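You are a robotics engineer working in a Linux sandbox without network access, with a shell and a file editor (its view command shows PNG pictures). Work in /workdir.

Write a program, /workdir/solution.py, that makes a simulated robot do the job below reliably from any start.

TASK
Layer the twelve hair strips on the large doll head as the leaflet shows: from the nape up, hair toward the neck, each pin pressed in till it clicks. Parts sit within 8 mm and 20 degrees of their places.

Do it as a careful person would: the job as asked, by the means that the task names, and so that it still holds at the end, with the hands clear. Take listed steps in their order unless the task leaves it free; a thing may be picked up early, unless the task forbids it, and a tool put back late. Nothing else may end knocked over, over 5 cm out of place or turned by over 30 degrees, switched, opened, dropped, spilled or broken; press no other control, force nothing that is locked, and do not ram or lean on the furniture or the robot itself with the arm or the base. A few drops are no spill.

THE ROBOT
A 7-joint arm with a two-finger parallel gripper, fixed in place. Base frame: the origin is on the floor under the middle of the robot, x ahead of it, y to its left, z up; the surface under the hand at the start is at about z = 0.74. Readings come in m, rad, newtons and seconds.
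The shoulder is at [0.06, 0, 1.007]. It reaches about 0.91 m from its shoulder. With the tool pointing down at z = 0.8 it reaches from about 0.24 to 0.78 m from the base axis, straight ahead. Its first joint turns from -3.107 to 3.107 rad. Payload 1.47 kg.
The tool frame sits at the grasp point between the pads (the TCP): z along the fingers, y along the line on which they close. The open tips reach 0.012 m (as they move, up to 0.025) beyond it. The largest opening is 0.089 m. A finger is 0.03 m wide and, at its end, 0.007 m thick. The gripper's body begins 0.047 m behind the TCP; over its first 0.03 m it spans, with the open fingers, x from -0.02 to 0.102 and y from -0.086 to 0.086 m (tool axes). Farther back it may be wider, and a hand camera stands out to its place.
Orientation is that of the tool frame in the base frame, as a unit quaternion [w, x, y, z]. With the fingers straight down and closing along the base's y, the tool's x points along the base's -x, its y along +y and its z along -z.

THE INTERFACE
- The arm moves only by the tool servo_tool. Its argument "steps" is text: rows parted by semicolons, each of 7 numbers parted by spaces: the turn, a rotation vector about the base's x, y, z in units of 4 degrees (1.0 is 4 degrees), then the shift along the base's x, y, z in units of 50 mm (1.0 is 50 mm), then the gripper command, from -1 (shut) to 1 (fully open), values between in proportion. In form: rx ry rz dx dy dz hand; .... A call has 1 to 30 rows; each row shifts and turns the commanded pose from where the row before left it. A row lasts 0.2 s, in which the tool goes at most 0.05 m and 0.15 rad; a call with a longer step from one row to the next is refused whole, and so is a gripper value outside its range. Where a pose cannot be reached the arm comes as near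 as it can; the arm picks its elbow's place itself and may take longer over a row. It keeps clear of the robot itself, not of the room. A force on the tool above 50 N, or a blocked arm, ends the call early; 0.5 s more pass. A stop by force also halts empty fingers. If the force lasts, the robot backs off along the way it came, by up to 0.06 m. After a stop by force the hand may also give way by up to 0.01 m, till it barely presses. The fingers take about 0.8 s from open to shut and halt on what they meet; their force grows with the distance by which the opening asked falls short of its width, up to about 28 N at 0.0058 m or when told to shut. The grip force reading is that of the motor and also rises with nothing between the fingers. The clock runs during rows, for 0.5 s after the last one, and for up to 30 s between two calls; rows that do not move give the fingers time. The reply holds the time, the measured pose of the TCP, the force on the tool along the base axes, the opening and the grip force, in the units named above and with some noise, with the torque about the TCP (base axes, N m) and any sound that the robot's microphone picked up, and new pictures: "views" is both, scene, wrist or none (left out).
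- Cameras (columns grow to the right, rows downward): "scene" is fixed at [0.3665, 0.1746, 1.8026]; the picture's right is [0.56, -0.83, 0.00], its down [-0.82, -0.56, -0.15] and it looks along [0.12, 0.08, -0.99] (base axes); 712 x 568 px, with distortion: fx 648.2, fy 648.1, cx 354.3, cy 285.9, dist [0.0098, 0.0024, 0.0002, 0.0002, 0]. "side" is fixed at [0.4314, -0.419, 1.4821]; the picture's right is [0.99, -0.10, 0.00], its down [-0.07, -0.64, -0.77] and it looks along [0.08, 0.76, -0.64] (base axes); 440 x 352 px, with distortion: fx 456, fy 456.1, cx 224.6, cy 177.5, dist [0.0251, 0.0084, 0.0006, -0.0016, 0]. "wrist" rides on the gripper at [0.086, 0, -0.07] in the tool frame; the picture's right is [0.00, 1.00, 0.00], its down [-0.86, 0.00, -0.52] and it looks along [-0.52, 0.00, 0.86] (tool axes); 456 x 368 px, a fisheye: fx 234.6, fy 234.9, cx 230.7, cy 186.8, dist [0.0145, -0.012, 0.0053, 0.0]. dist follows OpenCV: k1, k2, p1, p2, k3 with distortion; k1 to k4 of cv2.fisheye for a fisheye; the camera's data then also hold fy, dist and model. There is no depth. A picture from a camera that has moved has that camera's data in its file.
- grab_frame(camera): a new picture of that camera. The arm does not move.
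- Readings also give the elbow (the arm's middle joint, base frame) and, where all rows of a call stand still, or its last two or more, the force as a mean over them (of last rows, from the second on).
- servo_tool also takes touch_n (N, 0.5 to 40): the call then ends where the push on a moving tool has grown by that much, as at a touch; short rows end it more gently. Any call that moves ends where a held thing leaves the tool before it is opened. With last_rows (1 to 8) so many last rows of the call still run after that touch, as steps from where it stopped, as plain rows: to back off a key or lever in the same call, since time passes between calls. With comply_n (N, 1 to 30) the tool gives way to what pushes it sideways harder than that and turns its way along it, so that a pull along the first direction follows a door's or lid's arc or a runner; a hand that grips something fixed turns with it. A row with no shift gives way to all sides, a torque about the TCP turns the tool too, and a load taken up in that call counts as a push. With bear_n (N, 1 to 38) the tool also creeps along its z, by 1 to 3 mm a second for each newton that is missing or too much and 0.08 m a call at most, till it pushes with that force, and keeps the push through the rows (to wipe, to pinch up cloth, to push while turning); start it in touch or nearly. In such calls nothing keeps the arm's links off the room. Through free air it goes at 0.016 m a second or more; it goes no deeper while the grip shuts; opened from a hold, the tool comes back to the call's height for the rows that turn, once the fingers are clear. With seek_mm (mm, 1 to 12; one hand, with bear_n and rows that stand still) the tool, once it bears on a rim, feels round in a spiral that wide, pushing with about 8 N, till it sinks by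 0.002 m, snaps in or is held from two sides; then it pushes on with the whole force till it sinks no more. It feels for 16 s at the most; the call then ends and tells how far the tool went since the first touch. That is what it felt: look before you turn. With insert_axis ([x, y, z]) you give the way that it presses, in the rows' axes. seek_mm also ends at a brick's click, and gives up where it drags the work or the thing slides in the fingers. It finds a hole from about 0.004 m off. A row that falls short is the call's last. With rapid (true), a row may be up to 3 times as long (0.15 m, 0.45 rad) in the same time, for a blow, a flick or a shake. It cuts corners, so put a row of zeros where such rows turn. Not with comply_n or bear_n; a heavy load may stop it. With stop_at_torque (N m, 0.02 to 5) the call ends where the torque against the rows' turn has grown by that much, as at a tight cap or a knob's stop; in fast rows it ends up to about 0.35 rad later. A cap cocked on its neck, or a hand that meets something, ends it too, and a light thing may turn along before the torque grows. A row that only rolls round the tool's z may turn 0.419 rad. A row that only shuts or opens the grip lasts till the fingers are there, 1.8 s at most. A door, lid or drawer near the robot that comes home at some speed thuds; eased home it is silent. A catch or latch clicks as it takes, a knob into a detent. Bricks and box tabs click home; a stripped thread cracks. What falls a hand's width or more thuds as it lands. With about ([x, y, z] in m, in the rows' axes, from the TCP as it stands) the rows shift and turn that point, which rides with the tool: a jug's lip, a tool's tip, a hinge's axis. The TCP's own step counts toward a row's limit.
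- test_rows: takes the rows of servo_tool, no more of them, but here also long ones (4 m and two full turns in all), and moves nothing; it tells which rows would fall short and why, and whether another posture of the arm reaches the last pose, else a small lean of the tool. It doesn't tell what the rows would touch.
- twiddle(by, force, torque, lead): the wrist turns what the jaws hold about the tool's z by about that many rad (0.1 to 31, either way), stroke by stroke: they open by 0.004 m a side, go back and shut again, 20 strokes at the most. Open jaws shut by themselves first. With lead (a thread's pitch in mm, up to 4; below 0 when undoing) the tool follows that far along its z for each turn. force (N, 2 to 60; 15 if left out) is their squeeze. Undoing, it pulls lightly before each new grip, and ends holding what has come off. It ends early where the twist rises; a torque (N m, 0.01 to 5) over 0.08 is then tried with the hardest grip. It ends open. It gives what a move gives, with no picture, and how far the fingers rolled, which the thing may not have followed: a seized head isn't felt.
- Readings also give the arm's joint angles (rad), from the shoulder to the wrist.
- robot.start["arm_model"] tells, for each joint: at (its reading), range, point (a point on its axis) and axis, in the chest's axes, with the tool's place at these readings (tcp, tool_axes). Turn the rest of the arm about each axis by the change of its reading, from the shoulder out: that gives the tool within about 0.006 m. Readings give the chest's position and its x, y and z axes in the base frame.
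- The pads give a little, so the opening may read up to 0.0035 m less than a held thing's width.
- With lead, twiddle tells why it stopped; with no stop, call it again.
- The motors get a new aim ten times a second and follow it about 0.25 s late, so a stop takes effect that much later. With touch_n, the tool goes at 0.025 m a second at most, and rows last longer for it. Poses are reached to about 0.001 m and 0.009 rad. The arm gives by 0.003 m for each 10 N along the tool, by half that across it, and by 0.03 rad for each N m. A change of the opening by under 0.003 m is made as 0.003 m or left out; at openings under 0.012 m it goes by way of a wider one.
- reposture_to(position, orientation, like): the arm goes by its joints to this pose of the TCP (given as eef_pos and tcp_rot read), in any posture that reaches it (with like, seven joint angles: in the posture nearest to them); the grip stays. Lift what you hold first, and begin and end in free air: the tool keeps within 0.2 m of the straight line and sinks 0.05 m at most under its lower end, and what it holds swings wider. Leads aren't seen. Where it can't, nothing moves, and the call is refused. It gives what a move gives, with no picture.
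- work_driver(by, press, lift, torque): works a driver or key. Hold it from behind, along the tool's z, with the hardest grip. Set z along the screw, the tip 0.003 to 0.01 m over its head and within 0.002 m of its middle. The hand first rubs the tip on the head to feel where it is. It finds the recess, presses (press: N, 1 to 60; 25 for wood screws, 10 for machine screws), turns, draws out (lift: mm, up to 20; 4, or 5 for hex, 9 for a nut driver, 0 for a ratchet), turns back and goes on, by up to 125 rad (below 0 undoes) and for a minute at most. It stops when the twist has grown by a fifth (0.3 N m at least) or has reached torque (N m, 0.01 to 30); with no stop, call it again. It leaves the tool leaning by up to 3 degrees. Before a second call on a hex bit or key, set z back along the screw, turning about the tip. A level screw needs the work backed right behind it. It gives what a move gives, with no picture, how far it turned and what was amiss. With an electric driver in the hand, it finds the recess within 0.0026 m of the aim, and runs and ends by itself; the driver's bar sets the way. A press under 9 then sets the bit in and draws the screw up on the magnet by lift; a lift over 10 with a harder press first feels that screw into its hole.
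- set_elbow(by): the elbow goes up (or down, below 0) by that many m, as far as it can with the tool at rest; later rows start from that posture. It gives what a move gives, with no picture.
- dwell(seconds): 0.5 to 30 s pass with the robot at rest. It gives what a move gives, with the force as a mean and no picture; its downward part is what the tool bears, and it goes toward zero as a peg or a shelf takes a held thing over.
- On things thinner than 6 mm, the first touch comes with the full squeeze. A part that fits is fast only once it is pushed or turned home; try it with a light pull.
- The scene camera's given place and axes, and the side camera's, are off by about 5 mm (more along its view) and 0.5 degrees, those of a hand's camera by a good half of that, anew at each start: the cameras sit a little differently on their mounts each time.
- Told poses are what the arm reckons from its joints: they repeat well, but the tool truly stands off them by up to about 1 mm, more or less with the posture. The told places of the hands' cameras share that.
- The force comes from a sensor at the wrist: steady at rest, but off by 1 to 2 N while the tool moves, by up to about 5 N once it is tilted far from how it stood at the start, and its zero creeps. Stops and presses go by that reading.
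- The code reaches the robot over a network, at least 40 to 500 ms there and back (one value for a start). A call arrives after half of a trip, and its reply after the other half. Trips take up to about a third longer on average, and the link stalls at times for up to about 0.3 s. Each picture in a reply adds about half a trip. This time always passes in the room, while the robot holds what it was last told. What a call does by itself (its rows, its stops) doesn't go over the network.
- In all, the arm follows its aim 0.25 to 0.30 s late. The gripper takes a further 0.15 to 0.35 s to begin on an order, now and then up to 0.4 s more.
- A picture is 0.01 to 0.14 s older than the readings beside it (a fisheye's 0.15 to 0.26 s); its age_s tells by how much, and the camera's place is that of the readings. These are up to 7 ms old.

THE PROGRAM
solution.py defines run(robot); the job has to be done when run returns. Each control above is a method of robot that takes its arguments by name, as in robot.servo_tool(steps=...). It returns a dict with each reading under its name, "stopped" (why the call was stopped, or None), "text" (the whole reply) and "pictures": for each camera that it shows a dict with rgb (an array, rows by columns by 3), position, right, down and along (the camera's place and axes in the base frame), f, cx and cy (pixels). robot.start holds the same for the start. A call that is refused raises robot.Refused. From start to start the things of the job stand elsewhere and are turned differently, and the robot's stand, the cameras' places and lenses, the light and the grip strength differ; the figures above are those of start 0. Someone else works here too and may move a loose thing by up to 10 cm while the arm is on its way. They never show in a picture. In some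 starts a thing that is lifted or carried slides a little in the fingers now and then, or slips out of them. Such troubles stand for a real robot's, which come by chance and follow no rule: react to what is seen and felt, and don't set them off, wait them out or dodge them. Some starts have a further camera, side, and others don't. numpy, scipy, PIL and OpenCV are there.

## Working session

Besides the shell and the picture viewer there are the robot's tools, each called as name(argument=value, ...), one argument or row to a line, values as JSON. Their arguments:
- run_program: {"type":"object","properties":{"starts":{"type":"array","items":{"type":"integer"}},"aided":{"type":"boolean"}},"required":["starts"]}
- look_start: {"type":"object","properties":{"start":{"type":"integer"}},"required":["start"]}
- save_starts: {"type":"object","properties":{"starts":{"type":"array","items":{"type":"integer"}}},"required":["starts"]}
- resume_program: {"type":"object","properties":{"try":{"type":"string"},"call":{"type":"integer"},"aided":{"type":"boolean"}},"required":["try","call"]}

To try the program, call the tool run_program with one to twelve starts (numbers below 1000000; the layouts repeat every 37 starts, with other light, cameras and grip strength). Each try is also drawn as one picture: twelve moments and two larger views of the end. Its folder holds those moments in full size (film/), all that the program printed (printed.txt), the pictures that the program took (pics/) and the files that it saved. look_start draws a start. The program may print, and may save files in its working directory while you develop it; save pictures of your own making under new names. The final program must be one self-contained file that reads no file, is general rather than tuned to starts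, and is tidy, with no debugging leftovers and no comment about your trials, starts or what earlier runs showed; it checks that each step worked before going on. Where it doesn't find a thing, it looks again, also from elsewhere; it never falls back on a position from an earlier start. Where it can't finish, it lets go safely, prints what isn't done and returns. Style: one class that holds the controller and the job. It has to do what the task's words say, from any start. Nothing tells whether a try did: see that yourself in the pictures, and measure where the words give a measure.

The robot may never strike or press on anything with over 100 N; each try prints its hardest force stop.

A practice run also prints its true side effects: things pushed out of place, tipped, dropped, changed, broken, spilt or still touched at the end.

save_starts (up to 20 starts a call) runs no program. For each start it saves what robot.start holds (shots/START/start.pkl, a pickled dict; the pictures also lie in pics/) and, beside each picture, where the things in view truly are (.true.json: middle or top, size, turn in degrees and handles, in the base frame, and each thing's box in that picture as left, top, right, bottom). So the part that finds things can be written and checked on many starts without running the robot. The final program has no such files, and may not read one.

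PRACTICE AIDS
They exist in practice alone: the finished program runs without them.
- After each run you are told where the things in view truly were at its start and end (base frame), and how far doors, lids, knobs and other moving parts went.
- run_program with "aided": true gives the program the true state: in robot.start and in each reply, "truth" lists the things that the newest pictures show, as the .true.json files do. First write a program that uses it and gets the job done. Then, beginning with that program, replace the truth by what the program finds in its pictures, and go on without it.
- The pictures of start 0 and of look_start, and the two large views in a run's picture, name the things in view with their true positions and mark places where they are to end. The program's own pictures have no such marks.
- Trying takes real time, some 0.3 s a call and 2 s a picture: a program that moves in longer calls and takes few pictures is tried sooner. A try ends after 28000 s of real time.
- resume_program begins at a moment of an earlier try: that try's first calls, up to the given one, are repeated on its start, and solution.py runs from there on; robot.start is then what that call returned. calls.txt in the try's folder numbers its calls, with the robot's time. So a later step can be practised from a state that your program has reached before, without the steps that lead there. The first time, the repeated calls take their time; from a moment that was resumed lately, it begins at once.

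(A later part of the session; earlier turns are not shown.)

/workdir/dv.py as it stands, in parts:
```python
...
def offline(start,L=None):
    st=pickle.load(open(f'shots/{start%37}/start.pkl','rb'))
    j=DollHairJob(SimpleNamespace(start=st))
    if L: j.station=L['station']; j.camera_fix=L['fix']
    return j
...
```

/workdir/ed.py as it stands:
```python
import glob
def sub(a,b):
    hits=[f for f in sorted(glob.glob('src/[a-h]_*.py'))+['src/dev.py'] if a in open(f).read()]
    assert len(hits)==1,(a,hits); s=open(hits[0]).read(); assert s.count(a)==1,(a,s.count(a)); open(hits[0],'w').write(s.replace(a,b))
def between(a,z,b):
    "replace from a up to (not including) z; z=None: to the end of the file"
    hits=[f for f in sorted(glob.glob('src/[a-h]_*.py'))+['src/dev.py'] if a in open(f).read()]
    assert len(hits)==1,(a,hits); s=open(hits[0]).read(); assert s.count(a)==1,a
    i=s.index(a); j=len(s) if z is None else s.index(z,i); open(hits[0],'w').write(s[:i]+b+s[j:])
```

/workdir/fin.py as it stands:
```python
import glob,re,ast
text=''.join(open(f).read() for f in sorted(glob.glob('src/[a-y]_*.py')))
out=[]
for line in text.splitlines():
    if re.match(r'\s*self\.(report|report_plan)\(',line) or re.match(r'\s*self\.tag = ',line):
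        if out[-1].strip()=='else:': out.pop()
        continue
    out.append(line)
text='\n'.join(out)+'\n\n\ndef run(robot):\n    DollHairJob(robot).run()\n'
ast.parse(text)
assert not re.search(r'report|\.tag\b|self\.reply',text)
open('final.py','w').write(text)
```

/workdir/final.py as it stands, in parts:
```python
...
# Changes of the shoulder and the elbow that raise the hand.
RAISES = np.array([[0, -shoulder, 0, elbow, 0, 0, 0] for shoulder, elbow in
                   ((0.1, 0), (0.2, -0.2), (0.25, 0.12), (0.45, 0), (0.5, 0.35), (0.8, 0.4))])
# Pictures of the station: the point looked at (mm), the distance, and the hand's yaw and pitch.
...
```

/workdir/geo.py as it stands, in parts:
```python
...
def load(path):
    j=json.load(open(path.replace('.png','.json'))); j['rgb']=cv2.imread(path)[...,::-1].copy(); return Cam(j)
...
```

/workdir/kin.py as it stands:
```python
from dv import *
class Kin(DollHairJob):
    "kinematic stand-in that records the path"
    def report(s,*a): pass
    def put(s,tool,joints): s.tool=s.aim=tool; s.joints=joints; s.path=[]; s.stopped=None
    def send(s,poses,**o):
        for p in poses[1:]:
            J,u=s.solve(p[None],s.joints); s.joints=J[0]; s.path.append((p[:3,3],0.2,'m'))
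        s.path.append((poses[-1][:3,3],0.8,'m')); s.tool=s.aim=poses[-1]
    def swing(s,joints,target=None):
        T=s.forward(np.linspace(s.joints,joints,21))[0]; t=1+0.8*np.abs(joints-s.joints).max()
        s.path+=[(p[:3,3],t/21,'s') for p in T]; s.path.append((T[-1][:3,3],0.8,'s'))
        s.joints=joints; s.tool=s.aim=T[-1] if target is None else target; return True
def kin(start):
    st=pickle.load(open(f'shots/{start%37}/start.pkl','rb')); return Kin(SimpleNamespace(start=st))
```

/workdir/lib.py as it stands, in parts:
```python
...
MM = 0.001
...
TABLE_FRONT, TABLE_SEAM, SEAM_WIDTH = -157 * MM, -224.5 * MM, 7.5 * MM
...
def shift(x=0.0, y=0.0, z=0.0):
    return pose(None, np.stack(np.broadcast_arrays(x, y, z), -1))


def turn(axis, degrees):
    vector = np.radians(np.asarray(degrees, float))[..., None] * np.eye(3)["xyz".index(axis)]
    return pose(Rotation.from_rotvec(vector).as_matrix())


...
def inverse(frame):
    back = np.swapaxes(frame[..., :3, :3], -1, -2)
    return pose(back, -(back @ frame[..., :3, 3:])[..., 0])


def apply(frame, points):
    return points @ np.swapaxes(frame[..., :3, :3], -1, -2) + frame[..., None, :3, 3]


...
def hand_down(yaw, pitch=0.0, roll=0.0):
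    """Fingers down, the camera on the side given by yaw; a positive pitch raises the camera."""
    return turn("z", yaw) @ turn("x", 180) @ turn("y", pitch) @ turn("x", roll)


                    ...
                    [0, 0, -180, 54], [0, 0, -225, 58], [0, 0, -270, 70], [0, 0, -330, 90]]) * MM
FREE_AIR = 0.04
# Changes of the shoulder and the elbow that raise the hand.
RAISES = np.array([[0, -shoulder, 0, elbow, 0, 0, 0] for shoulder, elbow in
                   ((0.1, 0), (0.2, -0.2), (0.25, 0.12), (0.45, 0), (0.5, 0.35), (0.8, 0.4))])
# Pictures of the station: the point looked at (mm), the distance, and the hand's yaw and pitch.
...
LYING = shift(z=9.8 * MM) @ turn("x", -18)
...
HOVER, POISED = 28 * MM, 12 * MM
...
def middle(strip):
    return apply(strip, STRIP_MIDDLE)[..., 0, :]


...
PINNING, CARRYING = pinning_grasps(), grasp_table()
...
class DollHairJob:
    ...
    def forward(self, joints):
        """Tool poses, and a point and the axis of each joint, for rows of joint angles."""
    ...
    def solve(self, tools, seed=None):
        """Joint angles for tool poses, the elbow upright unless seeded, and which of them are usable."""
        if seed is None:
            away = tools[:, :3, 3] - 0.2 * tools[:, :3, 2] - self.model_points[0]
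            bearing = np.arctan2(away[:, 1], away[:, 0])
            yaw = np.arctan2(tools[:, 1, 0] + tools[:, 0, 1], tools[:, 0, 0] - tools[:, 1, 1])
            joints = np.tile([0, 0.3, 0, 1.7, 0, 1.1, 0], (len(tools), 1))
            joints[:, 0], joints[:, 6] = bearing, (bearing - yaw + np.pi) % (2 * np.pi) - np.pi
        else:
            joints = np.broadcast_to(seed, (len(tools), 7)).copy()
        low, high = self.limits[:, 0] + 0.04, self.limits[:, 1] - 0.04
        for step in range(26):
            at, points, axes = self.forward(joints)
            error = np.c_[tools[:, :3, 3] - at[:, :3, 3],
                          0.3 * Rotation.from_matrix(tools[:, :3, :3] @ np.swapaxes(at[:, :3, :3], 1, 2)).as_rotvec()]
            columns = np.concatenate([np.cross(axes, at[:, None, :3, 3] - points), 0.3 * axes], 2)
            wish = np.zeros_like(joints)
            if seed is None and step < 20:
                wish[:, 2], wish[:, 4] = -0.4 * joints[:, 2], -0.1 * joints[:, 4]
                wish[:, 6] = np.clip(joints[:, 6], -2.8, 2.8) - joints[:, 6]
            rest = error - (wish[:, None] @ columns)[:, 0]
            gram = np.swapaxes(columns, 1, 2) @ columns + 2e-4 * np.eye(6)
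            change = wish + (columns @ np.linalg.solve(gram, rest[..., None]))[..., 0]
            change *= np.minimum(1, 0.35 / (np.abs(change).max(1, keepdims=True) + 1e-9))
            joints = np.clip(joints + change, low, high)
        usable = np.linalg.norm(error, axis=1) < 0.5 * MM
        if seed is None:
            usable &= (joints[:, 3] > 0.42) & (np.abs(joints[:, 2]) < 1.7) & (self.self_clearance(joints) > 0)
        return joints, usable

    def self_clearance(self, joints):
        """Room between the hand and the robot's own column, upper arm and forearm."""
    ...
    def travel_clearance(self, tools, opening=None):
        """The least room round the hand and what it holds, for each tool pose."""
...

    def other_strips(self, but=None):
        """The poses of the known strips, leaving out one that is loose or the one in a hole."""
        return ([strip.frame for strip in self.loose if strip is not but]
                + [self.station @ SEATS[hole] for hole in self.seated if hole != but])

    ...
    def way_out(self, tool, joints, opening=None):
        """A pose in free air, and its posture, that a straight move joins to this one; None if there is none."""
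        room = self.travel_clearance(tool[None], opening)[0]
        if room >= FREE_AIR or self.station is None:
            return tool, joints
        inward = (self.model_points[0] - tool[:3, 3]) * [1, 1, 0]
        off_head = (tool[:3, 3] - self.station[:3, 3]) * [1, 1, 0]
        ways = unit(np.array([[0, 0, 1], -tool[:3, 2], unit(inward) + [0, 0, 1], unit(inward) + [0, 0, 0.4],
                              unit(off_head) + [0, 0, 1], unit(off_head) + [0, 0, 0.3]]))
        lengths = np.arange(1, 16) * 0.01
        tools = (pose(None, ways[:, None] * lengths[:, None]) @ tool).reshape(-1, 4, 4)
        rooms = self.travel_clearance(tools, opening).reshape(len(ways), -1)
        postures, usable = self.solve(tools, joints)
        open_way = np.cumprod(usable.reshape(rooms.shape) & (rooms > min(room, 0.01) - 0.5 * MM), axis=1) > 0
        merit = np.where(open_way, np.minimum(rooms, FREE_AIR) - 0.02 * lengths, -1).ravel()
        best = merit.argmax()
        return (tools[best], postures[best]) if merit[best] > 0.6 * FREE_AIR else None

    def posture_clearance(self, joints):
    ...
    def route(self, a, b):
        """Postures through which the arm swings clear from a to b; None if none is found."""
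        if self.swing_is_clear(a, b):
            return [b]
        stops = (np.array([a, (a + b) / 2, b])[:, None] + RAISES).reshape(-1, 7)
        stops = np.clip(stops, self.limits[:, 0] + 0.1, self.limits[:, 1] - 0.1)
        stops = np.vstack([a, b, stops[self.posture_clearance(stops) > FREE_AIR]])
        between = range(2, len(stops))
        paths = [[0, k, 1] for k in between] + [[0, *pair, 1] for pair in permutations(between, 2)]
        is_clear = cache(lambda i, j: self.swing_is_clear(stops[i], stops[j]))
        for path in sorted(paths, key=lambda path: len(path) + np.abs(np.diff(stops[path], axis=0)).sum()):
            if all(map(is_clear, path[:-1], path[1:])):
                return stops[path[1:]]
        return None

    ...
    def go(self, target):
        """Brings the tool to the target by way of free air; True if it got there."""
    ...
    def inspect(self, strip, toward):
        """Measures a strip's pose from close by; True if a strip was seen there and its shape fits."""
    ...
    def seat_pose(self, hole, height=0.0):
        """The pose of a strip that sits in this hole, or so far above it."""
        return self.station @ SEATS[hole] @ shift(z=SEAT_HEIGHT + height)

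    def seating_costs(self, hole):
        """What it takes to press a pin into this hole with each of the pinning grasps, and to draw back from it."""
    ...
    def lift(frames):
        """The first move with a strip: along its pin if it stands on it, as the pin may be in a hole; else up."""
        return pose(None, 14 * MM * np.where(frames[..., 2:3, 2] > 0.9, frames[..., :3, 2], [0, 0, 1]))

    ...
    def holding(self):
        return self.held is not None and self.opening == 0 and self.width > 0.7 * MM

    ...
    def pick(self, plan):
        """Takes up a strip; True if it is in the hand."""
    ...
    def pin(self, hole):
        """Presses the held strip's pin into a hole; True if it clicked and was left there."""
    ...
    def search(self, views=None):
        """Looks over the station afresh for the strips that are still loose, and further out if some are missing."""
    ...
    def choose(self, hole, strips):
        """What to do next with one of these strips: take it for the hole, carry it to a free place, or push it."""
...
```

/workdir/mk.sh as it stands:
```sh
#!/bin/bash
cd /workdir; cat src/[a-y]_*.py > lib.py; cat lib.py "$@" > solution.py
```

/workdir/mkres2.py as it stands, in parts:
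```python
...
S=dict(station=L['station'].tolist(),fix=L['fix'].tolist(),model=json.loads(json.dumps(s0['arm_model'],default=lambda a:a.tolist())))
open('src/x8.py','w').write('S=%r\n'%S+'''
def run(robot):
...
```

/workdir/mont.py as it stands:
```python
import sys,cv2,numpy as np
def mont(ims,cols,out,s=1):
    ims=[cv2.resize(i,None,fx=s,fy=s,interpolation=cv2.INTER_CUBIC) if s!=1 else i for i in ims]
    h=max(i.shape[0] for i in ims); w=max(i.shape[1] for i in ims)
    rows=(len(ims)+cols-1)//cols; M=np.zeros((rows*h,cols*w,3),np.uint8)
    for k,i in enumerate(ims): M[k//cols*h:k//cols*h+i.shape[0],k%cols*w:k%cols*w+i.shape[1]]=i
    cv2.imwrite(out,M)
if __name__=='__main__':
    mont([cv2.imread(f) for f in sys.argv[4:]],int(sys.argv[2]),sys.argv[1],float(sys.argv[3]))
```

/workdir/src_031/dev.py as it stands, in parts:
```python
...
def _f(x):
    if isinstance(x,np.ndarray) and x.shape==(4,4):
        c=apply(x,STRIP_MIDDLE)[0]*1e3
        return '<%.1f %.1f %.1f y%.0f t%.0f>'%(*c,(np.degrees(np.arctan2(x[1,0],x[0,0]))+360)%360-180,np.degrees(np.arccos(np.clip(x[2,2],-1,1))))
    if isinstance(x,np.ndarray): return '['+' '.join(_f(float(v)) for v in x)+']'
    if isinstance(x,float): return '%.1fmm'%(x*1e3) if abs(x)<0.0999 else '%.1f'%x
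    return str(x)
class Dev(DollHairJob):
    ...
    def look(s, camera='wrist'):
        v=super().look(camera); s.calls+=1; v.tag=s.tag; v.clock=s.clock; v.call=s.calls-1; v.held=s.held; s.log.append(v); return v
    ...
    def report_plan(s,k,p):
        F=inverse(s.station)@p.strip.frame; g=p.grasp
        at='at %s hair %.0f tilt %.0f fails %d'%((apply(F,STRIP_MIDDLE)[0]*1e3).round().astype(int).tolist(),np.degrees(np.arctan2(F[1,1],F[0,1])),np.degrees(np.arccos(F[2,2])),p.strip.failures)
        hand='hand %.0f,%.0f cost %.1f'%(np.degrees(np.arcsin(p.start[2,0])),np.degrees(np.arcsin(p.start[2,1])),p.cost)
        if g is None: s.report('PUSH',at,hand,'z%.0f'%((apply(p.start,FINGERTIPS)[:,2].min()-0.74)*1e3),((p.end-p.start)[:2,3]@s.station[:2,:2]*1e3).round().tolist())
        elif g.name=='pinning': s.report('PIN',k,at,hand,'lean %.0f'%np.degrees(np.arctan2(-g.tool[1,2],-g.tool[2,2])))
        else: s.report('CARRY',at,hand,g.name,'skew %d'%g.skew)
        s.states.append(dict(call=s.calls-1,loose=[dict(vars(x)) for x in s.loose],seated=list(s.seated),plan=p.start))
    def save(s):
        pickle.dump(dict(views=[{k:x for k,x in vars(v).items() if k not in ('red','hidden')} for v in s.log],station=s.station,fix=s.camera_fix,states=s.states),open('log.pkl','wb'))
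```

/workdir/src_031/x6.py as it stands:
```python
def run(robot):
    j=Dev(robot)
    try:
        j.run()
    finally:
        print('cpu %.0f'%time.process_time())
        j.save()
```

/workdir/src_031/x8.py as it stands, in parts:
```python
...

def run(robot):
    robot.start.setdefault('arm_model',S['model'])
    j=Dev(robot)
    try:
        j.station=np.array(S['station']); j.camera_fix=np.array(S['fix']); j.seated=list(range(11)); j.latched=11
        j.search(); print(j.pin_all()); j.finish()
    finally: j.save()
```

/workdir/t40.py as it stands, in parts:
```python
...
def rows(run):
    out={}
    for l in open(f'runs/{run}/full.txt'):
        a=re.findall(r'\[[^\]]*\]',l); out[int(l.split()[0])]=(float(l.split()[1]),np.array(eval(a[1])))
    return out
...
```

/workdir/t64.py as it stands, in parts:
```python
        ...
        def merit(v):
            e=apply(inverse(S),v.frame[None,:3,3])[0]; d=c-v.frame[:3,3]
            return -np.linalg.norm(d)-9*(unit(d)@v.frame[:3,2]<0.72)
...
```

```bash
cd /workdir; python - <<'EOF'
import pickle
L=pickle.load(open('runs/033_start217/log.pkl','rb'))
open('src/x8.py','w').write('''

def run(robot):
    j=Dev(robot)
    j.station=np.array(%r); j.camera_fix=np.array(%r); j.seated=list(range(9)); j.latched=9
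    try:
        guess=j.station@shift(-0.106,0.228)@turn('z',180)@LYING
        st=SimpleNamespace(frame=guess,measured=False,failures=0,pushes=0); j.loose=[st]
        print('inspect',j.inspect(st,j.tool),_f(inverse(j.station)@st.frame))
        p=j.choose(9,[st]); j.report_plan(9,p)
        print('pick',j.pick(p)); j.look()
        print('pin',j.pin(9)); j.look(); j.look('scene')
    finally:
        j.save()
'''%(L['station'].tolist(),L['fix'].tolist()))
EOF
./mk.sh src/dev.py src/x8.py; sed -n 596,620p runs/032_start217/calls.txt | tr '\n' ';'; sed -n 744,763p runs/032_start217/calls.txt | tr '\n' ';'
```

```text
596 1068.0 s servo_tool;597 1071.9 s reposture_to;598 1073.0 s reposture_to;599 1074.1 s servo_tool;600 1075.2 s servo_tool;601 1075.7 s grab_frame;602 1078.1 s servo_tool;603 1082.2 s reposture_to;604 1083.3 s servo_tool;605 1085.6 s servo_tool;606 1087.3 s servo_tool;607 1089.1 s servo_tool;608 1090.7 s servo_tool;609 1093.0 s reposture_to;610 1094.1 s servo_tool;611 1095.2 s servo_tool;612 1097.2 s reposture_to;613 1098.3 s servo_tool;614 1099.4 s servo_tool;615 1100.8 s servo_tool;616 1102.9 s servo_tool;617 1103.8 s servo_tool;618 1105.3 s servo_tool;619 1106.9 s reposture_to;620 1110.6 s reposture_to;744 1375.6 s grab_frame;745 1378.3 s servo_tool;746 1379.4 s servo_tool;747 1383.5 s reposture_to;748 1384.6 s servo_tool;749 1385.7 s servo_tool;750 1386.8 s servo_tool;751 1389.1 s servo_tool;752 1390.4 s servo_tool;753 1392.1 s servo_tool;754 1393.6 s servo_tool;755 1395.1 s reposture_to;756 1396.2 s servo_tool;757 1397.4 s servo_tool;758 1399.4 s reposture_to;759 1400.3 s servo_tool;760 1406.8 s servo_tool;761 1407.9 s servo_tool;762 1409.0 s servo_tool;763 1409.5 s grab_frame;
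```

resume_program(
  try="032_start217",
  call=601,
)

```text
start 217: the program ran to its end; ended at 1148 s after 36 calls; force stops 0; side effects: none; picture: runs/034_start217/film.png
truly, at the start (base frame, m): pinned hair strip middle [0.389, 0.444, 0.751], turned -92.0 degrees; pinned hair strip middle [0.624, 0.487, 0.744], turned 32.0 degrees; pinned hair strip middle [0.434, 0.66, 0.744], turned 84.0 degrees; pinned hair strip middle [0.362, 0.566, 0.744], turned 120.0 degrees; pinned hair strip middle [0.538, 0.546, 0.744], turned -10.0 degrees; pinned hair strip middle [0.284, 0.417, 0.748], turned -128.0 degrees; pinned hair strip middle [0.436, 0.256, 0.744], turned 120.0 degrees; pinned hair strip middle [0.372, 0.36, 0.752], turned -24.0 degrees; pinned hair strip middle [0.609, 0.289, 0.755], turned -95.0 degrees; pinned hair strip middle [0.573, 0.228, 0.751], turned -132.0 degrees; pinned hair strip middle [0.555, 0.361, 0.744], turned 173.0 degrees; pinned hair strip middle [0.539, 0.459, 0.744], turned -68.0 degrees
truly, at the end (base frame, m): pinned hair strip middle [0.389, 0.444, 0.751], turned -92.0 degrees; pinned hair strip middle [0.425, 0.398, 0.881], turned -58.0 degrees; pinned hair strip middle [0.506, 0.379, 0.882], turned -32.0 degrees; pinned hair strip middle [0.414, 0.384, 0.869], turned -59.0 degrees; pinned hair strip middle [0.434, 0.36, 0.876], turned -45.0 degrees; pinned hair strip middle [0.436, 0.617, 0.752], turned 13.0 degrees; pinned hair strip middle [0.471, 0.352, 0.881], turned -36.0 degrees; pinned hair strip middle [0.372, 0.36, 0.752], turned -24.0 degrees; pinned hair strip middle [0.439, 0.414, 0.886], turned -55.0 degrees; pinned hair strip middle [0.456, 0.341, 0.869], turned -35.0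 degrees; pinned hair strip middle [0.462, 0.388, 0.896], turned -45.0 degrees; pinned hair strip middle [0.447, 0.373, 0.889], turned -45.0 degrees; leaflet middle [0.705, 0.632, 0.873], turned -45.0 degrees; cracked eye middle [0.7, 0.148, 0.757], turned -45.0 degrees; lace card middle [0.299, 0.613, 0.748], turned 48.0 degrees; doll hairbrush middle [0.39, 0.701, 0.748], turned 43.0 degrees
truly, parts that move: teal mailer right inner wall turns from 90 (shut) to 0 (open) degrees: 0 at the start, 0 to 0 on the way, 0 at the end; teal mailer right wall top turns from 90 (shut) to 0 (open) degrees: 0 at the start, 0 to 0 on the way, 0 at the end; teal mailer right front ear turns from 90 (shut) to 0 (open) degrees: -0 at the start, -0 to -0 on the way, -0 at the end
inspect True <-105.3 207.9 4.0 y-5 t18>
pick True
pin True
```

```bash
cd /workdir; cat runs/034_start217/notes.txt | cut -c1-200; cut -c1-150 runs/034_start217/full.txt
```

```text
1099/5 inspect 2 24.5 <246.3 466.2 744.0 y40 t18> <244.7 466.8 743.8 y45 t18>
1099/5 PIN 9 at [-105, 208, 4] hair -95 tilt 18 fails 0 hand 38,-1 cost 1.4 lean 21
1110/11 grip pinning 18.0mm 17.9mm
1125/21 in hand 1.0 0.0
1128/22 touch 5.4mm [0.3 -0.6 -0.1]
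1133/23    STOP stopped in row 3: it sank and bears again, or is held from two sides; the commanded pose is now the measured one [2.8 1.6 5.6] 17.9mm
1133/23 seek 0.5mm ['the tool went since the first touch: [0.0007, 0.001, -0.0008]']
1141/29 press -0.9mm [58.4mm -0.6 14.3] snap
0 1093.1 [0.1925 0.4377 0.8138] [1.14, 0.38, 0.05, 2.0, 0.22, 1.06, 0.53] [-1.7  0.3  0.8] 0.0386 
1 1094.7 [0.1935 0.4378 0.8127] [1.13, 0.38, 0.05, 2.0, 0.22, 1.05, 0.52] [-1.8  0.1  0.7] 0.0386 
3 1097.7 [0.2544 0.4497 0.8227] [1.27, 0.43, -0.0, 1.89, -0.28, 1.08, -0.66] [-1.7 -0.3  0.4] 0.0386 
4 1098.8 [0.2544 0.4499 0.8124] [1.27, 0.45, 0.0, 1.9, -0.29, 1.06, -0.65] [-1.4  0.2  0.9] 0.0386 
6 1101.8 [0.2543 0.4499 0.8124] [1.27, 0.45, 0.0, 1.9, -0.29, 1.06, -0.65] [-1.43 -0.02  0.83] 0.0281 
7 1102.8 [0.2541 0.4497 0.8316] [1.26, 0.41, 0.0, 1.89, -0.28, 1.1, -0.66] [-1.6 -0.3  0.2] 0.0281 
8 1105.4 [0.2494 0.4644 0.8313] [0.86, 0.28, 0.13, 2.22, 1.01, 0.75, -2.09] [-1.6  0.1  1.1] 0.0281 
9 1106.5 [0.2494 0.4647 0.8013] [0.85, 0.35, 0.14, 2.21, 1.06, 0.71, -2.16] [-1.8  0.2  0.6] 0.0281 
10 1108.8 [0.2382 0.4783 0.7796] [0.87, 0.42, 0.17, 2.18, 1.1, 0.65, -2.19] [-1.8 -0.1  0.8] 0.0281 
11 1110.2 [0.2372 0.4781 0.7797] [0.87, 0.42, 0.17, 2.18, 1.11, 0.65, -2.19] [-1.79  0.15  0.78] 0.0179 
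12 1111.9 [0.2409 0.4748 0.7927] [0.86, 0.38, 0.16, 2.2, 1.08, 0.67, -2.16] [-2.1  0.3  0.5] 0.0179 
14 1113.8 [0.2404 0.4745 0.8425] [0.86, 0.26, 0.15, 2.21, 0.99, 0.74, -2.03] [-1.8  0.2  0.6] 0.0179 
15 1116.7 [0.4207 0.5213 1.1293] [0.63, 0.31, 0.13, 1.41, 0.73, 1.23, -1.29] [-1.7  0.3  0.8] 0.0179 
16 1118.4 [0.5242 0.3767 0.971 ] [0.42, 0.76, 0.09, 1.01, 0.46, 1.71, -0.54] [-2.6 -0.3  1.1] 0.0179 
17 1120.3 [0.5269 0.3737 0.9701] [0.41, 0.76, 0.09, 1.0, 0.46, 1.71, -0.55] [-1.8  0.2  0.8] 0.0179 
18 1121.4 [0.5249 0.3761 0.9701] [0.42, 0.76, 0.09, 1.0, 0.46, 1.71, -0.54] [-1.7  0.   0.6] 0.0179 
19 1122.7 [0.5583 0.4027 0.9274] [0.44, 1.12, 0.12, 0.49, 0.44, 1.84, -0.46] [-1.9  0.3  0.7] 0.0179 
20 1124.8 [0.5396 0.4014 0.9068] [0.45, 0.92, 0.1, 0.91, 0.45, 1.64, -0.55] [-1.6  0.3  0.8] 0.0179 
22 1127.7 [0.5355 0.4017 0.9021] [0.45, 0.9, 0.1, 0.96, 0.45, 1.61, -0.56] [-1.7  1.   0.7] 0.0179 stopped in row 8: the force on the tool changed by 
23 1133.1 [0.5332 0.4031 0.8975] [0.45, 0.9, 0.1, 0.97, 0.44, 1.61, -0.55] [2.81 1.63 5.61] 0.0179 stopped in row 3: it sank and bears again, or is he
24 1134.4 [0.533  0.4033 0.8974] [0.45, 0.9, 0.1, 0.97, 0.44, 1.6, -0.55] [-1.2 -1.2  3.9] 0.0179 
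25 1135.8 [0.533  0.4032 0.8974] [0.45, 0.89, 0.1, 0.98, 0.44, 1.6, -0.56] [ 0.  -1.3  6. ] 0.0179 
26 1137.1 [0.5327 0.4031 0.8975] [0.45, 0.88, 0.1, 1.0, 0.45, 1.59, -0.56] [3.5 0.1 7.2] 0.0179 
27 1138.4 [0.5327 0.403  0.8975] [0.45, 0.88, 0.1, 1.0, 0.45, 1.58, -0.56] [5.1 0.5 9.3] 0.0179 
28 1139.7 [0.5325 0.4031 0.8974] [0.45, 0.87, 0.1, 1.01, 0.45, 1.58, -0.56] [6.5 0.9 9.9] 0.0179 
29 1141.0 [0.5317 0.4028 0.8971] [0.45, 0.86, 0.1, 1.03, 0.45, 1.57, -0.56] [ 7.9  1.3 11.5] 0.0179 
30 1142.1 [0.5319 0.4031 0.8968] [0.45, 0.9, 0.11, 0.98, 0.44, 1.6, -0.55] [-3.7 -2.6  3.2] 0.0179 
31 1143.8 [0.5319 0.4031 0.8968] [0.45, 0.89, 0.11, 0.98, 0.44, 1.6, -0.56] [-1.83  0.23  0.72] 0.025 
32 1145.0 [0.5463 0.396  0.9184] [0.44, 0.95, 0.11, 0.82, 0.43, 1.7, -0.52] [-1.8  0.3  0.7] 0.025 
33 1146.1 [0.5461 0.3946 0.9191] [0.43, 0.95, 0.11, 0.82, 0.43, 1.7, -0.53] [-1.8  0.4  0.4] 0.025 
34 1147.2 [0.5461 0.3947 0.919 ] [0.43, 0.95, 0.11, 0.82, 0.43, 1.7, -0.53] [-1.8  0.1  0.5] 0.025 
```

```bash
cd /workdir; ./mk.sh; cat > t79.py <<'EOF'
"carries from the dev logs: lift-end posture, state, and the goal posture"
from dv import *
import glob,re
out=[]
for d in sorted(glob.glob('runs/03[013]*')):
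    try: full=open(d+'/full.txt').read().splitlines(); notes=open(d+'/notes.txt').read().splitlines(); L=pickle.load(open(d+'/log.pkl','rb'))
    except: continue
    s=int(re.search(r'start(\d+)$',d)[1]); j=offline(s); j.station=L['station']; R={}
    for l in full:
        g=re.findall(r'\[([^\]]*)\]',l); R[int(l.split()[0])]=(np.array(g[0].split(),float),np.array(g[1].split(','),float))
    def tool(c):
        T=j.forward(R[c][1][None])[0][0]; T[:3,3]=R[c][0]; return T
    c0=None
    for n in notes:
        h=re.match(r'(\d+)/(\d+) +(\S+)',n)
        if not h: continue
        c=int(h[2])
        if h[3]=='grip': c0=c; kind=n.split()[2]; w=float(n.split()[4][:-2])*MM
        elif c0 and h[3] in ('put','touch') and c0+1 in R and c in R:
            st=[x for x in L['states'] if x['call']<=c0][-1]; loose=[SimpleNamespace(**x) for x in st['loose']]
            me=min(loose,key=lambda x:np.linalg.norm(middle(x.frame)-st['plan'][:3,3])); held=inverse(st['plan'])@me.frame
            if h[3]=='put': goal=shift(z=HOVER)@tool(c)
            else:
                hole=len(st['seated']); overs=np.array([j.seat_pose(hole,q)@inverse(held) for q in (0.06,0.04,0.022,POISED)]); overs=overs[j.solve(overs)[1]]
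                if not len(overs): continue
                goal=overs[0]
            out.append(dict(s=s,c=c0,station=L['station'],seated=st['seated'],loose=[x for x in loose if x is not me],held=held,width=w,start=j.lift(me.frame)@st['plan'],joints=R[c0+1][1],goal=goal)); c0=None
        elif h[3] in ('search','PIN','CARRY','PUSH'): c0=None
print(len(out)); pickle.dump(out,open('carry_cases.pkl','wb'))
EOF
cat > t80.py <<'EOF'
from kin import *
import time
C=pickle.load(open('carry_cases.pkl','rb')); J={}; rows=[]; t0=time.time()
for c in C:
    j=J.get(c['s']) or J.setdefault(c['s'],kin(c['s'])); j.station=c['station']; j.seated=c['seated']; j.loose=c['loose']; j.held=c['held']; j.opening=0; j.width=c['width']
    j.put(c['start'],j.solve(c['start'][None],c['joints'])[0][0]); ok=j.go(c['goal'])
    if not j.path: rows.append((ok,0,0,0,0,0,0)); continue
    P=apply(inverse(j.station),np.array([p[0] for p in j.path])); W=np.array([p[1] for p in j.path])
    risk=np.exp(-np.maximum(P[:,0]-TABLE_FRONT,0)/(0.01+0.2*P[:,2]))
    rows.append((ok,W.sum(),(W*risk).sum(),W[P[:,0]<TABLE_FRONT].sum(),P[:,2].max(),W[P[:,2]>0.26].sum(),sum(p[2]=='s' for p in j.path)/22))
R=np.array(rows,float); np.save(sys.argv[1],R)
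print('n',len(R),'ok',R[:,0].sum(),'time %.0f risk %.1f beyond %.1f high-time %.0f'%(R[:,1].sum(),R[:,2].sum(),R[:,3].sum(),R[:,5].sum()),'top z',np.percentile(R[:,4],[50,75,90,97,100]).round(3),'swings',np.bincount(R[:,6].round().astype(int)),'cpu %.0f'%(time.time()-t0))
EOF
export OMP_NUM_THREADS=1; python t79.py; python t80.py base.npy
```

```text
407
n 407 ok 407.0 time 2590 risk 160.8 beyond 35.5 high-time 192 top z [0.223 0.246 0.331 0.4   0.453] swings [ 12 145 244   6] cpu 236
```

```bash
cd /workdir; cat > e_fix2.py <<'EOF'
from ed import *
sub('''    def other_strips(self, but=None):''','''    def drop_risk(self, tools):
        """For each tool pose, from 0 to 1, how easily a held strip that fell from there would leave the table."""
        if self.held is None:
            return np.zeros(len(tools))
        x, _, z = apply(inverse(self.station), tools[:, :3, 3]).T
        return np.exp(-np.maximum(x - TABLE_FRONT, 0) / (10 * MM + 0.2 * np.abs(z)))

    def other_strips(self, but=None):''')
sub('''        merit = np.where(open_way, np.minimum(rooms, FREE_AIR) - 0.02 * lengths, -1).ravel()
        best = merit.argmax()
        return (tools[best], postures[best]) if merit[best] > 0.6 * FREE_AIR else None
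''','''        merit = np.where(open_way, np.minimum(rooms, FREE_AIR) - 0.02 * lengths, -1).ravel()
        best = np.where(merit > 0.6 * FREE_AIR, merit - 10 * MM * self.drop_risk(tools), -1).argmax()
        return (tools[best], postures[best]) if merit[best] > 0.6 * FREE_AIR else None
''')
sub('''        for path in sorted(paths, key=lambda path: len(path) + np.abs(np.diff(stops[path], axis=0)).sum()):
''','''        tolls = 1 + 10 * self.drop_risk(self.forward(stops)[0])
        for path in sorted(paths, key=lambda path: tolls[path].sum() + np.abs(np.diff(stops[path], axis=0)).sum()):
''')
EOF
python e_fix2.py; ./mk.sh; export OMP_NUM_THREADS=1; python t80.py v1.npy
```

```text
n 407 ok 407.0 time 2583 risk 116.3 beyond 7.5 high-time 144 top z [0.219 0.238 0.312 0.387 0.429] swings [ 12 148 241   6] cpu 177
```

```bash
cd /workdir; cp -r src src_v1; python - <<'EOF'
from ed import *
sub('''                   ((0.1, 0), (0.2, -0.2), (0.25, 0.12), (0.45, 0), (0.5, 0.35), (0.8, 0.4))])''',
'''                   ((0.1, 0), (0, -0.15), (0.1, -0.13), (0.2, -0.2), (0.25, 0.12), (0.45, 0), (0.5, 0.35), (0.8, 0.4))])''')
EOF
./mk.sh; awk 'length>120' src/a_head.py; export OMP_NUM_THREADS=1; python t80.py v2.npy; python - <<'EOF'
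import numpy as np,pickle
from dv import *
C=pickle.load(open('carry_cases.pkl','rb')); a,b=np.load('base.npy'),np.load('v2.npy')
for k in np.argsort(-b[:,2])[:14]:
    c=C[k]; S=inverse(c['station']); print(c['s'],c['c'],((S@c['start'])[:3,3]*1e3).round(),((S@c['goal'])[:3,3]*1e3).round(),a[k].round(2),b[k].round(2))
print((b[:,2]-a[:,2]).max())
EOF
```

```text
n 407 ok 407.0 time 2579 risk 111.5 beyond 7.3 high-time 77 top z [0.219 0.236 0.248 0.342 0.412] swings [ 12 148 241   6] cpu 260
217 916 [-74. 191.  52.] [-118.  212.   66.] [1.   8.81 3.67 1.64 0.29 1.16 2.  ] [1.   8.81 3.67 1.64 0.29 1.16 2.  ]
197 183 [-125.  -59.   51.] [-12.   0. 239.] [1.   6.98 3.   2.04 0.29 1.8  2.  ] [1.   6.98 3.   2.04 0.29 1.8  2.  ]
179 65 [-159.   31.   51.] [-56. -70. 211.] [1.   6.64 4.85 4.01 0.21 0.   2.  ] [1.   6.68 2.96 2.01 0.29 1.54 2.  ]
196 76 [-145.   62.   51.] [-62.  -0. 227.] [1.   6.44 3.38 1.83 0.23 0.   1.  ] [1.   6.84 2.77 0.   0.23 0.   1.  ]
172 130 [-142.   72.   52.] [-56.  70. 211.] [1.   5.41 3.26 1.97 0.21 0.   1.  ] [1.   5.75 2.56 0.   0.21 0.   1.  ]
166 49 [-155.   57.   50.] [-54. -69. 211.] [1.   5.95 4.26 3.57 0.21 0.   2.  ] [1.   5.98 2.56 1.59 0.33 2.02 2.  ]
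166 361 [-68. 194.  52.] [-131.  222.   66.] [1.   8.7  2.86 0.   0.29 1.28 2.  ] [1.   8.54 2.41 0.   0.21 0.   2.  ]
196 40 [-150. -134.   50.] [-56. -70. 211.] [1.   5.88 2.34 0.   0.21 0.   1.  ] [1.   5.88 2.34 0.   0.21 0.   1.  ]
166 42 [-155.   58.   50.] [-54. -69. 211.] [1.   5.95 4.26 3.57 0.21 0.   2.  ] [1.   4.35 2.28 0.   0.21 0.   1.  ]
169 87 [-153. -116.   51.] [-59.   0. 227.] [1.   7.08 4.56 1.78 0.23 0.   2.  ] [1.   6.89 2.23 0.   0.37 3.14 2.  ]
206 83 [-153. -116.   51.] [-59.   0. 227.] [1.   7.09 4.55 1.78 0.23 0.   2.  ] [1.   6.89 2.21 0.   0.37 3.14 2.  ]
165 47 [-141. -107.   52.] [-56. -70. 211.] [1.   5.13 2.18 0.   0.21 0.   1.  ] [1.   5.13 2.18 0.   0.21 0.   1.  ]
171 228 [-110.  -87.   51.] [ -4.  68. 222.] [1.   6.56 1.71 0.   0.29 1.71 2.  ] [1.   6.56 1.71 0.   0.29 1.71 2.  ]
166 76 [-147. -136.   52.] [-62.   0. 227.] [1.   6.86 2.62 0.   0.23 0.   2.  ] [1.   6.8  1.66 0.   0.23 0.   2.  ]
0.10031747077223019
```

```bash
cd /workdir; grep -n "self.solve(" src/*.py | grep -v "^src/x\|dev" | cut -c1-170; python - <<'EOF'
from ed import *
sub('''        usable = np.linalg.norm(error, axis=1) < 0.5 * MM
        if seed is None:
            usable &= (joints[:, 3] > 0.42) & (np.abs(joints[:, 2]) < 1.7) & (self.self_clearance(joints) > 0)
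''','''        usable = (np.linalg.norm(error, axis=1) < 0.5 * MM) & (joints[:, 3] > LEAST_BEND)
        if seed is None:
            usable &= (np.abs(joints[:, 2]) < 1.7) & (self.self_clearance(joints) > 0)
''')
sub('''FREE_AIR = 0.04
''','''FREE_AIR = 0.04
# With the elbow bent less than this the arm is all but at full stretch, where the elbow swivels.
LEAST_BEND = 0.55
''')
EOF
./mk.sh; export OMP_NUM_THREADS=1; python - <<'EOF'
import glob,re,numpy as np
j4=[float(re.findall(r'\[([^\]]*)\]',l)[1].split(',')[3]) for f in glob.glob('runs/0[23]*/full.txt') for l in open(f)]
print(np.histogram(j4,[-3,-0.3,0,0.3,0.45,0.55,0.7,1,2,3.2]))
import pickle
print(sorted(round(pickle.load(open(f'shots/{s}/start.pkl','rb'))['joint angles'][3],2) for s in range(37)))
EOF
(python t80.py v3.npy > o80.txt &) ; timeout 500 python t16.py 11 18 19 21 24; cat o80.txt
```

```text
src/c_arm.py:220:        postures, usable = self.solve(tools, joints)
src/c_arm.py:271:        (posture,), (usable,) = self.solve(target[None])
src/c_arm.py:278:            room, arm = self.travel_clearance(line), self.arm_clearance(self.solve(line, self.joints)[0])
src/d_station.py:73:            usable = self.solve(tools)[1] & (self.travel_clearance(tools) > 0.035)
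src/e_strips.py:182:        joints, usable = self.solve(tools)
src/e_strips.py:188:                 + 0.4 * np.abs(joints - self.solve(toward[None])[0]).sum(1) + 0.4 * joints[:, 2] ** 2)
src/f_plan.py:17:                joints, usable = self.solve(tools[alive])
src/f_plan.py:34:        return self.way_out(tool, self.solve(tool[None])[0][0], opening) is not None
src/f_plan.py:44:        joints, usable = self.solve(hover)
src/f_plan.py:143:        usable = self.solve(pose(None, centre) @ attitudes)[1]
src/g_hand.py:105:        if not any(self.holding() and self.go(over) for over in overs[self.solve(overs)[1]]):
(array([    0,     0,     0,   191,   317,   910,  4451, 16014,  7439]), array([-3.  , -0.3 ,  0.  ,  0.3 ,  0.45,  0.55,  0.7 ,  1.  ,  2.  ,
        3.2 ]))
[1.39, 1.39, 1.41, 1.42, 1.48, 1.54, 1.56, 1.58, 1.6, 1.62, 1.64, 1.7, 1.73, 1.75, 1.79, 1.8, 1.81, 1.82, 1.85, 1.85, 1.86, 1.86, 1.91, 1.91, 1.94, 1.95, 1.95, 1.97, 2.0, 2.03, 2.04, 2.06, 2.07, 2.09, 2.11, 2.12, 2.2]
L11 0:-0 1:-0 2:-7 3:0 4:7 [18>9 end14 c4.3 3.0s+1.4s] 5:0 [18>9 end0 c0.2 1.8s+1.4s] 6:21 [171>72 pin0 c7.8 1.7s+2.6s] [75>12 length0 c3.8 2.0s+2.4s] 7:0 push18(47,-92>36,-89 5s) push18(-68,-82>-110,-77 7s) [18>9 hair7 c4.6 1.4s+1.4s] 8:0 push18(-43,75>-113,74 6s) 9:49 push18(36,-89>84,-79 3s) [18>9 end0 c2.4 1.4s+0.9s] 10:7 [2>9 end0 c1.7 1.4s+0.9s] 11:0
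L18 0:-7 1:0 2:14 3:7 [47>9 length0 c4.0 1.7s+1.2s] [18>9 end14 c3.1 2.2s+1.2s] 4:0 [18>9 end0 c2.0 1.3s+0.8s] 5:0 [18>9 end0 c0.7 1.3s+0.8s] 6:0 [47>9 length7 c4.2 1.0s+0.8s] [18>9 end0 c0.6 1.7s+0.7s] 7:0 push47(12,93>92,75 4s) push47(92,75>93,64 6s) [18>9 end14 c3.3 2.6s+1.1s] 8:21 push47(180,-86>113,-69 6s) [47>13 length0 c3.1 0.9s+1.2s] 9:14 push47(93,64>100,60 8s) push47(100,60>104,48 5s) push18(133,210>17,200 4s) [18>9 end0 c0.3 1.3s+1.0s] 10:21 [47>60 faces0 c9.7 1.3s+2.5s] [75>11 length0 c3.2 0.9s+1.2s] [18>20 end0 c1.9 1.0s+1.5s] 11:42
L19 0:0 1:7 2:-14 [18>9 end0 c0.2 2.6s+1.1s] 3:-0 [18>9 end7 c2.9 2.3s+0.8s] 4:-0 [18>9 hair0 c2.5 1.7s+0.9s] 5:-0 [171>75 pin0 c7.0 2.5s+1.2s] [75>12 length7 c4.5 1.6s+1.2s] 6:-0 [18>9 end0 c2.0 1.6s+0.9s] 7:-0 [18>9 hair0 c2.5 1.9s+0.9s] 8:7 push18(196,210>182,215 6s) [2>9 length0 c3.3 1.2s+1.2s] 9:14 push18(182,215>68,218 5s) [18>9 hair0 c2.3 1.1s+1.0s] 10:14 [2>9 length0 c3.7 1.5s+1.9s] 11:28
L21 0:-0 1:-7 [18>9 end7 c1.1 1.6s+1.0s] 2:-7 [18>13 end7 c4.1 3.8s+0.7s] 3:0 [18>9 hair0 c2.5 1.9s+0.7s] 4:0 push18(-35,191>-109,210 7s) 5:-7 [18>9 end0 c0.4 1.3s+1.6s] 6:14 [18>9 hair0 c2.5 1.3s+0.8s] 7:0 [2>5 end14 c3.0 3.3s+1.4s] 8:0 [18>9 hair0 c2.5 1.4s+1.1s] 9:35 [18>10 hair0 c3.1 2.0s+1.7s] 10:14 push47(201,-193>194,-218 4s) push47(194,-218>175,-225 7s) [47>12 length0 c4.9 2.2s+2.4s] 11:14
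L24 0:0 1:-7 2:-0 3:0 4:0 [18>9 hair0 c2.5 3.1s+1.8s] 5:-0 [18>9 end0 c0.9 2.2s+1.4s] 6:-0 [18>9 hair0 c2.5 2.0s+1.1s] 7:-0 [18>9 end7 c1.5 2.0s+1.1s] 8:7 push58(18,-99>114,-62 10s) [58>13 length0 c4.5 1.2s+1.1s] 9:14 push18(-73,-67>-109,-73 7s) [18>9 end14 c4.3 1.9s+1.7s] 10:14 [171>173 pin0 c10.6 1.4s+0.9s] [172>70 pin0 c6.3 1.5s+2.1s] 11:28
n 407 ok 390.0 time 2461 risk 110.3 beyond 7.3 high-time 72 top z [0.213 0.234 0.242 0.328 0.412] swings [ 29 141 231   6] cpu 221
```

```bash
cd /workdir; python - <<'EOF'
from ed import *
sub('''        usable = (np.linalg.norm(error, axis=1) < 0.5 * MM) & (joints[:, 3] > LEAST_BEND)
        if seed is None:
            usable &= (np.abs(joints[:, 2]) < 1.7) & (self.self_clearance(joints) > 0)
''','''        usable = np.linalg.norm(error, axis=1) < 0.5 * MM
        if seed is None:
            usable &= (joints[:, 3] > 0.42) & (np.abs(joints[:, 2]) < 1.7) & (self.self_clearance(joints) > 0)
''')
sub('''FREE_AIR = 0.04
# With the elbow bent less than this the arm is all but at full stretch, where the elbow swivels.
LEAST_BEND = 0.55
''','''FREE_AIR = 0.04
''')
sub('''        if not any(self.holding() and self.go(over) for over in overs[self.solve(overs)[1]]):
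''','''        joints, usable = self.solve(overs)
        usable[:-1] &= joints[:-1, 3] > 0.58    # at full stretch the elbow would swivel
        if not any(self.holding() and self.go(over) for over in overs[usable]):
''')
EOF
./mk.sh; cat > t81.py <<'EOF'
"approach to the far holes with the stricter limit, from a usual place"
from kin import *
lay=pickle.load(open('lay.pkl','rb')); bad=0;n=0; first=[]
for s in range(37):
    j=kin(s); j.station=lay[s]['station']; j.loose=[]
    for h in range(6,12):
        j.seated=list(range(h)); j.held=None; c=j.seating_costs(h)
        for k in np.argsort(c)[:3]:
            if not c[k]<c.min()+3: continue
            j.held=inverse(PINNING.tool[k]); j.opening=0; j.width=0.018
            overs=np.array([j.seat_pose(h,q)@inverse(j.held) for q in (0.06,0.04,0.022,POISED)]); J,u=j.solve(overs); old=u.copy(); u[:-1]&=J[:-1,3]>0.58
            if (old==u).all() and u[0]: continue
            T=j.station@shift(0.12,0.05,0.12)@hand_down(60,20); j.put(T,j.solve(T[None])[0][0]); n+=1
            ok=any(j.go(o) for o in overs[u]); first.append(u.argmax())
            room=j.travel_clearance(np.array([overs[u][0]]))[0]
            if not ok: bad+=1; print(s,h,k,u,'FAIL')
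print(n,bad,np.bincount(first))
EOF
OMP_NUM_THREADS=1 python t81.py; diff -r src src_031
```

```text
146 0 [ 0 89 53  4]
diff -r src/b_strip.py src_031/b_strip.py
7c7
<                    ((0.1, 0), (0, -0.15), (0.1, -0.13), (0.2, -0.2), (0.25, 0.12), (0.45, 0), (0.5, 0.35), (0.8, 0.4))])
---
>                    ((0.1, 0), (0.2, -0.2), (0.25, 0.12), (0.45, 0), (0.5, 0.35), (0.8, 0.4))])
diff -r src/c_arm.py src_031/c_arm.py
142,148d141
<     def drop_risk(self, tools):
<         """For each tool pose, from 0 to 1, how easily a held strip that fell from there would leave the table."""
<         if self.held is None:
<             return np.zeros(len(tools))
<         x, _, z = apply(inverse(self.station), tools[:, :3, 3]).T
<         return np.exp(-np.maximum(x - TABLE_FRONT, 0) / (10 * MM + 0.2 * np.abs(z)))
< 
223c216
<         best = np.where(merit > 0.6 * FREE_AIR, merit - 10 * MM * self.drop_risk(tools), -1).argmax()
---
>         best = merit.argmax()
245,246c238
<         tolls = 1 + 10 * self.drop_risk(self.forward(stops)[0])
<         for path in sorted(paths, key=lambda path: tolls[path].sum() + np.abs(np.diff(stops[path], axis=0)).sum()):
---
>         for path in sorted(paths, key=lambda path: len(path) + np.abs(np.diff(stops[path], axis=0)).sum()):
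diff -r src/g_hand.py src_031/g_hand.py
105,107c105
<         joints, usable = self.solve(overs)
<         usable[:-1] &= joints[:-1, 3] > 0.58    # at full stretch the elbow would swivel
<         if not any(self.holding() and self.go(over) for over in overs[usable]):
---
>         if not any(self.holding() and self.go(over) for over in overs[self.solve(overs)[1]]):
diff -r src/x8.py src_031/x8.py
1c1
< 
---
> S={'station': [[-0.0011412403238673784, -0.9999993487850497, 0.0, 0.45247147304693836], [0.9999993487850497, -0.0011412403238673784, 0.0, 0.41094899102740534], [0.0, 0.0, 1.0000000000000002, 0.74], [0.0, 0.0, 0.0, 1.0]], 'fix': [[0.9999891532190723, 0.0017472624377962342, -0.004317466638677107, 0.0024274902555134477], [-0.0017487224135520356, 0.9999984150707701, -0.00033440374993389823, 0.0010564548873861985], [0.004316875504686714, 0.0003419501734104991, 0.9999906237840211, 0.003719307979943747], [0.0, 0.0, 0.0, 1.0]], 'model': {'at': [0.88122, 0.04485, 0.01134, 1.38946, -0.0007, 1.70658, -2.24903], 'range': [[-3.05433, 3.05433], [-2.02458, 2.05949], [-3.05433, 3.05433], [-0.05236, 3.15905], [-3.05433, 3.05433], [-1.65806, 3.10669], [-3.05433, 3.05433]], 'point': [[0.06, 0.0, 0.0], [0.06, 0.0, 0.0], [0.0683, 0.0101, 0.2927], [0.1013, 0.051, 0.2904], [0.3076, 0.3069, 0.4138], [0.3076, 0.3069, 0.4138], [0.3553, 0.3661, 0.3168]], 'axis': [[0.0, 0.0, 1.0], [-0.7715, 0.6362, 0.0], [0.0285, 0.0345, 0.999], [-0.7787, 0.6274, 0.0005], [0.6217, 0.7714, 0.1362], [-0.7786, 0.6275, -0.0001], [0.0006, 0.0005, -1.0]], 'slides': [False, False, False, False, False, False, False], 'tcp': [0.3554, 0.3662, 0.167], 'tool_axes': [[-1.0, 0.0001, -0.0006], [0.0001, 1.0, 0.0005], [0.0006, 0.0005, -1.0]]}}
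3a4
>     robot.start.setdefault('arm_model',S['model'])
5d5
<     j.station=np.array([[0.7066977057477115, -0.70751562010384, 0.0, 0.4677635249927208], [0.7075156201038398, 0.7066977057477115, 0.0, 0.3937990127027495], [0.0, 0.0, 1.0, 0.74], [0.0, 0.0, 0.0, 1.0]]); j.camera_fix=np.array([[0.9999970121946123, 0.0021897032184791396, -0.0010866469819084642, 0.0017240915775058481], [-0.002182682518501751, 0.9999770059530583, 0.006420549990512047, 0.0005424682463643992], [0.0011006810944753835, -0.006418159001786999, 0.9999787976433081, -0.006367307910419832], [0.0, 0.0, 0.0, 1.0]]); j.seated=list(range(9)); j.latched=9
7,14c7,9
<         guess=j.station@shift(-0.106,0.228)@turn('z',180)@LYING
<         st=SimpleNamespace(frame=guess,measured=False,failures=0,pushes=0); j.loose=[st]
<         print('inspect',j.inspect(st,j.tool),_f(inverse(j.station)@st.frame))
<         p=j.choose(9,[st]); j.report_plan(9,p)
<         print('pick',j.pick(p)); j.look()
<         print('pin',j.pin(9)); j.look(); j.look('scene')
<     finally:
<         j.save()
---
>         j.station=np.array(S['station']); j.camera_fix=np.array(S['fix']); j.seated=list(range(11)); j.latched=11
>         j.search(); print(j.pin_all()); j.finish()
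>     finally: j.save()
```

```bash
cd /workdir; python - <<'EOF'
from ed import *
sub('''RAISES = np.array([[0, -shoulder, 0, elbow, 0, 0, 0] for shoulder, elbow in
                   ((0.1, 0), (0, -0.15), (0.1, -0.13), (0.2, -0.2), (0.25, 0.12), (0.45, 0), (0.5, 0.35), (0.8, 0.4))])''',
'''RAISES = np.array([[0, -shoulder, 0, elbow, 0, 0, 0] for shoulder, elbow in (
    (0.1, 0), (0, -0.15), (0.1, -0.13), (0.2, -0.2), (0.25, 0.12), (0.45, 0), (0.5, 0.35), (0.8, 0.4))])''')
EOF
./mk.sh; python fin.py; awk 'length>120' final.py; cp final.py solution.py; cp final.py final_035.py; cp -r src src_035; python -c "import solution; print(solution.RAISES.shape)"; diff final_032.py final_035.py
```

```text
(8, 7)
243,244c243,244
< RAISES = np.array([[0, -shoulder, 0, elbow, 0, 0, 0] for shoulder, elbow in
<                    ((0.1, 0), (0.2, -0.2), (0.25, 0.12), (0.45, 0), (0.5, 0.35), (0.8, 0.4))])
---
> RAISES = np.array([[0, -shoulder, 0, elbow, 0, 0, 0] for shoulder, elbow in (
>     (0.1, 0), (0, -0.15), (0.1, -0.13), (0.2, -0.2), (0.25, 0.12), (0.45, 0), (0.5, 0.35), (0.8, 0.4))])
613a614,620
>     def drop_risk(self, tools):
>         """For each tool pose, from 0 to 1, how easily a held strip that fell from there would leave the table."""
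>         if self.held is None:
>             return np.zeros(len(tools))
>         x, _, z = apply(inverse(self.station), tools[:, :3, 3]).T
>         return np.exp(-np.maximum(x - TABLE_FRONT, 0) / (10 * MM + 0.2 * np.abs(z)))
> 
688c695
<         best = merit.argmax()
---
>         best = np.where(merit > 0.6 * FREE_AIR, merit - 10 * MM * self.drop_risk(tools), -1).argmax()
710c717,718
<         for path in sorted(paths, key=lambda path: len(path) + np.abs(np.diff(stops[path], axis=0)).sum()):
---
>         tolls = 1 + 10 * self.drop_risk(self.forward(stops)[0])
>         for path in sorted(paths, key=lambda path: tolls[path].sum() + np.abs(np.diff(stops[path], axis=0)).sum()):
1447c1455,1457
<         if not any(self.holding() and self.go(over) for over in overs[self.solve(overs)[1]]):
---
>         joints, usable = self.solve(overs)
>         usable[:-1] &= joints[:-1, 3] > 0.58    # at full stretch the elbow would swivel
>         if not any(self.holding() and self.go(over) for over in overs[usable]):
```

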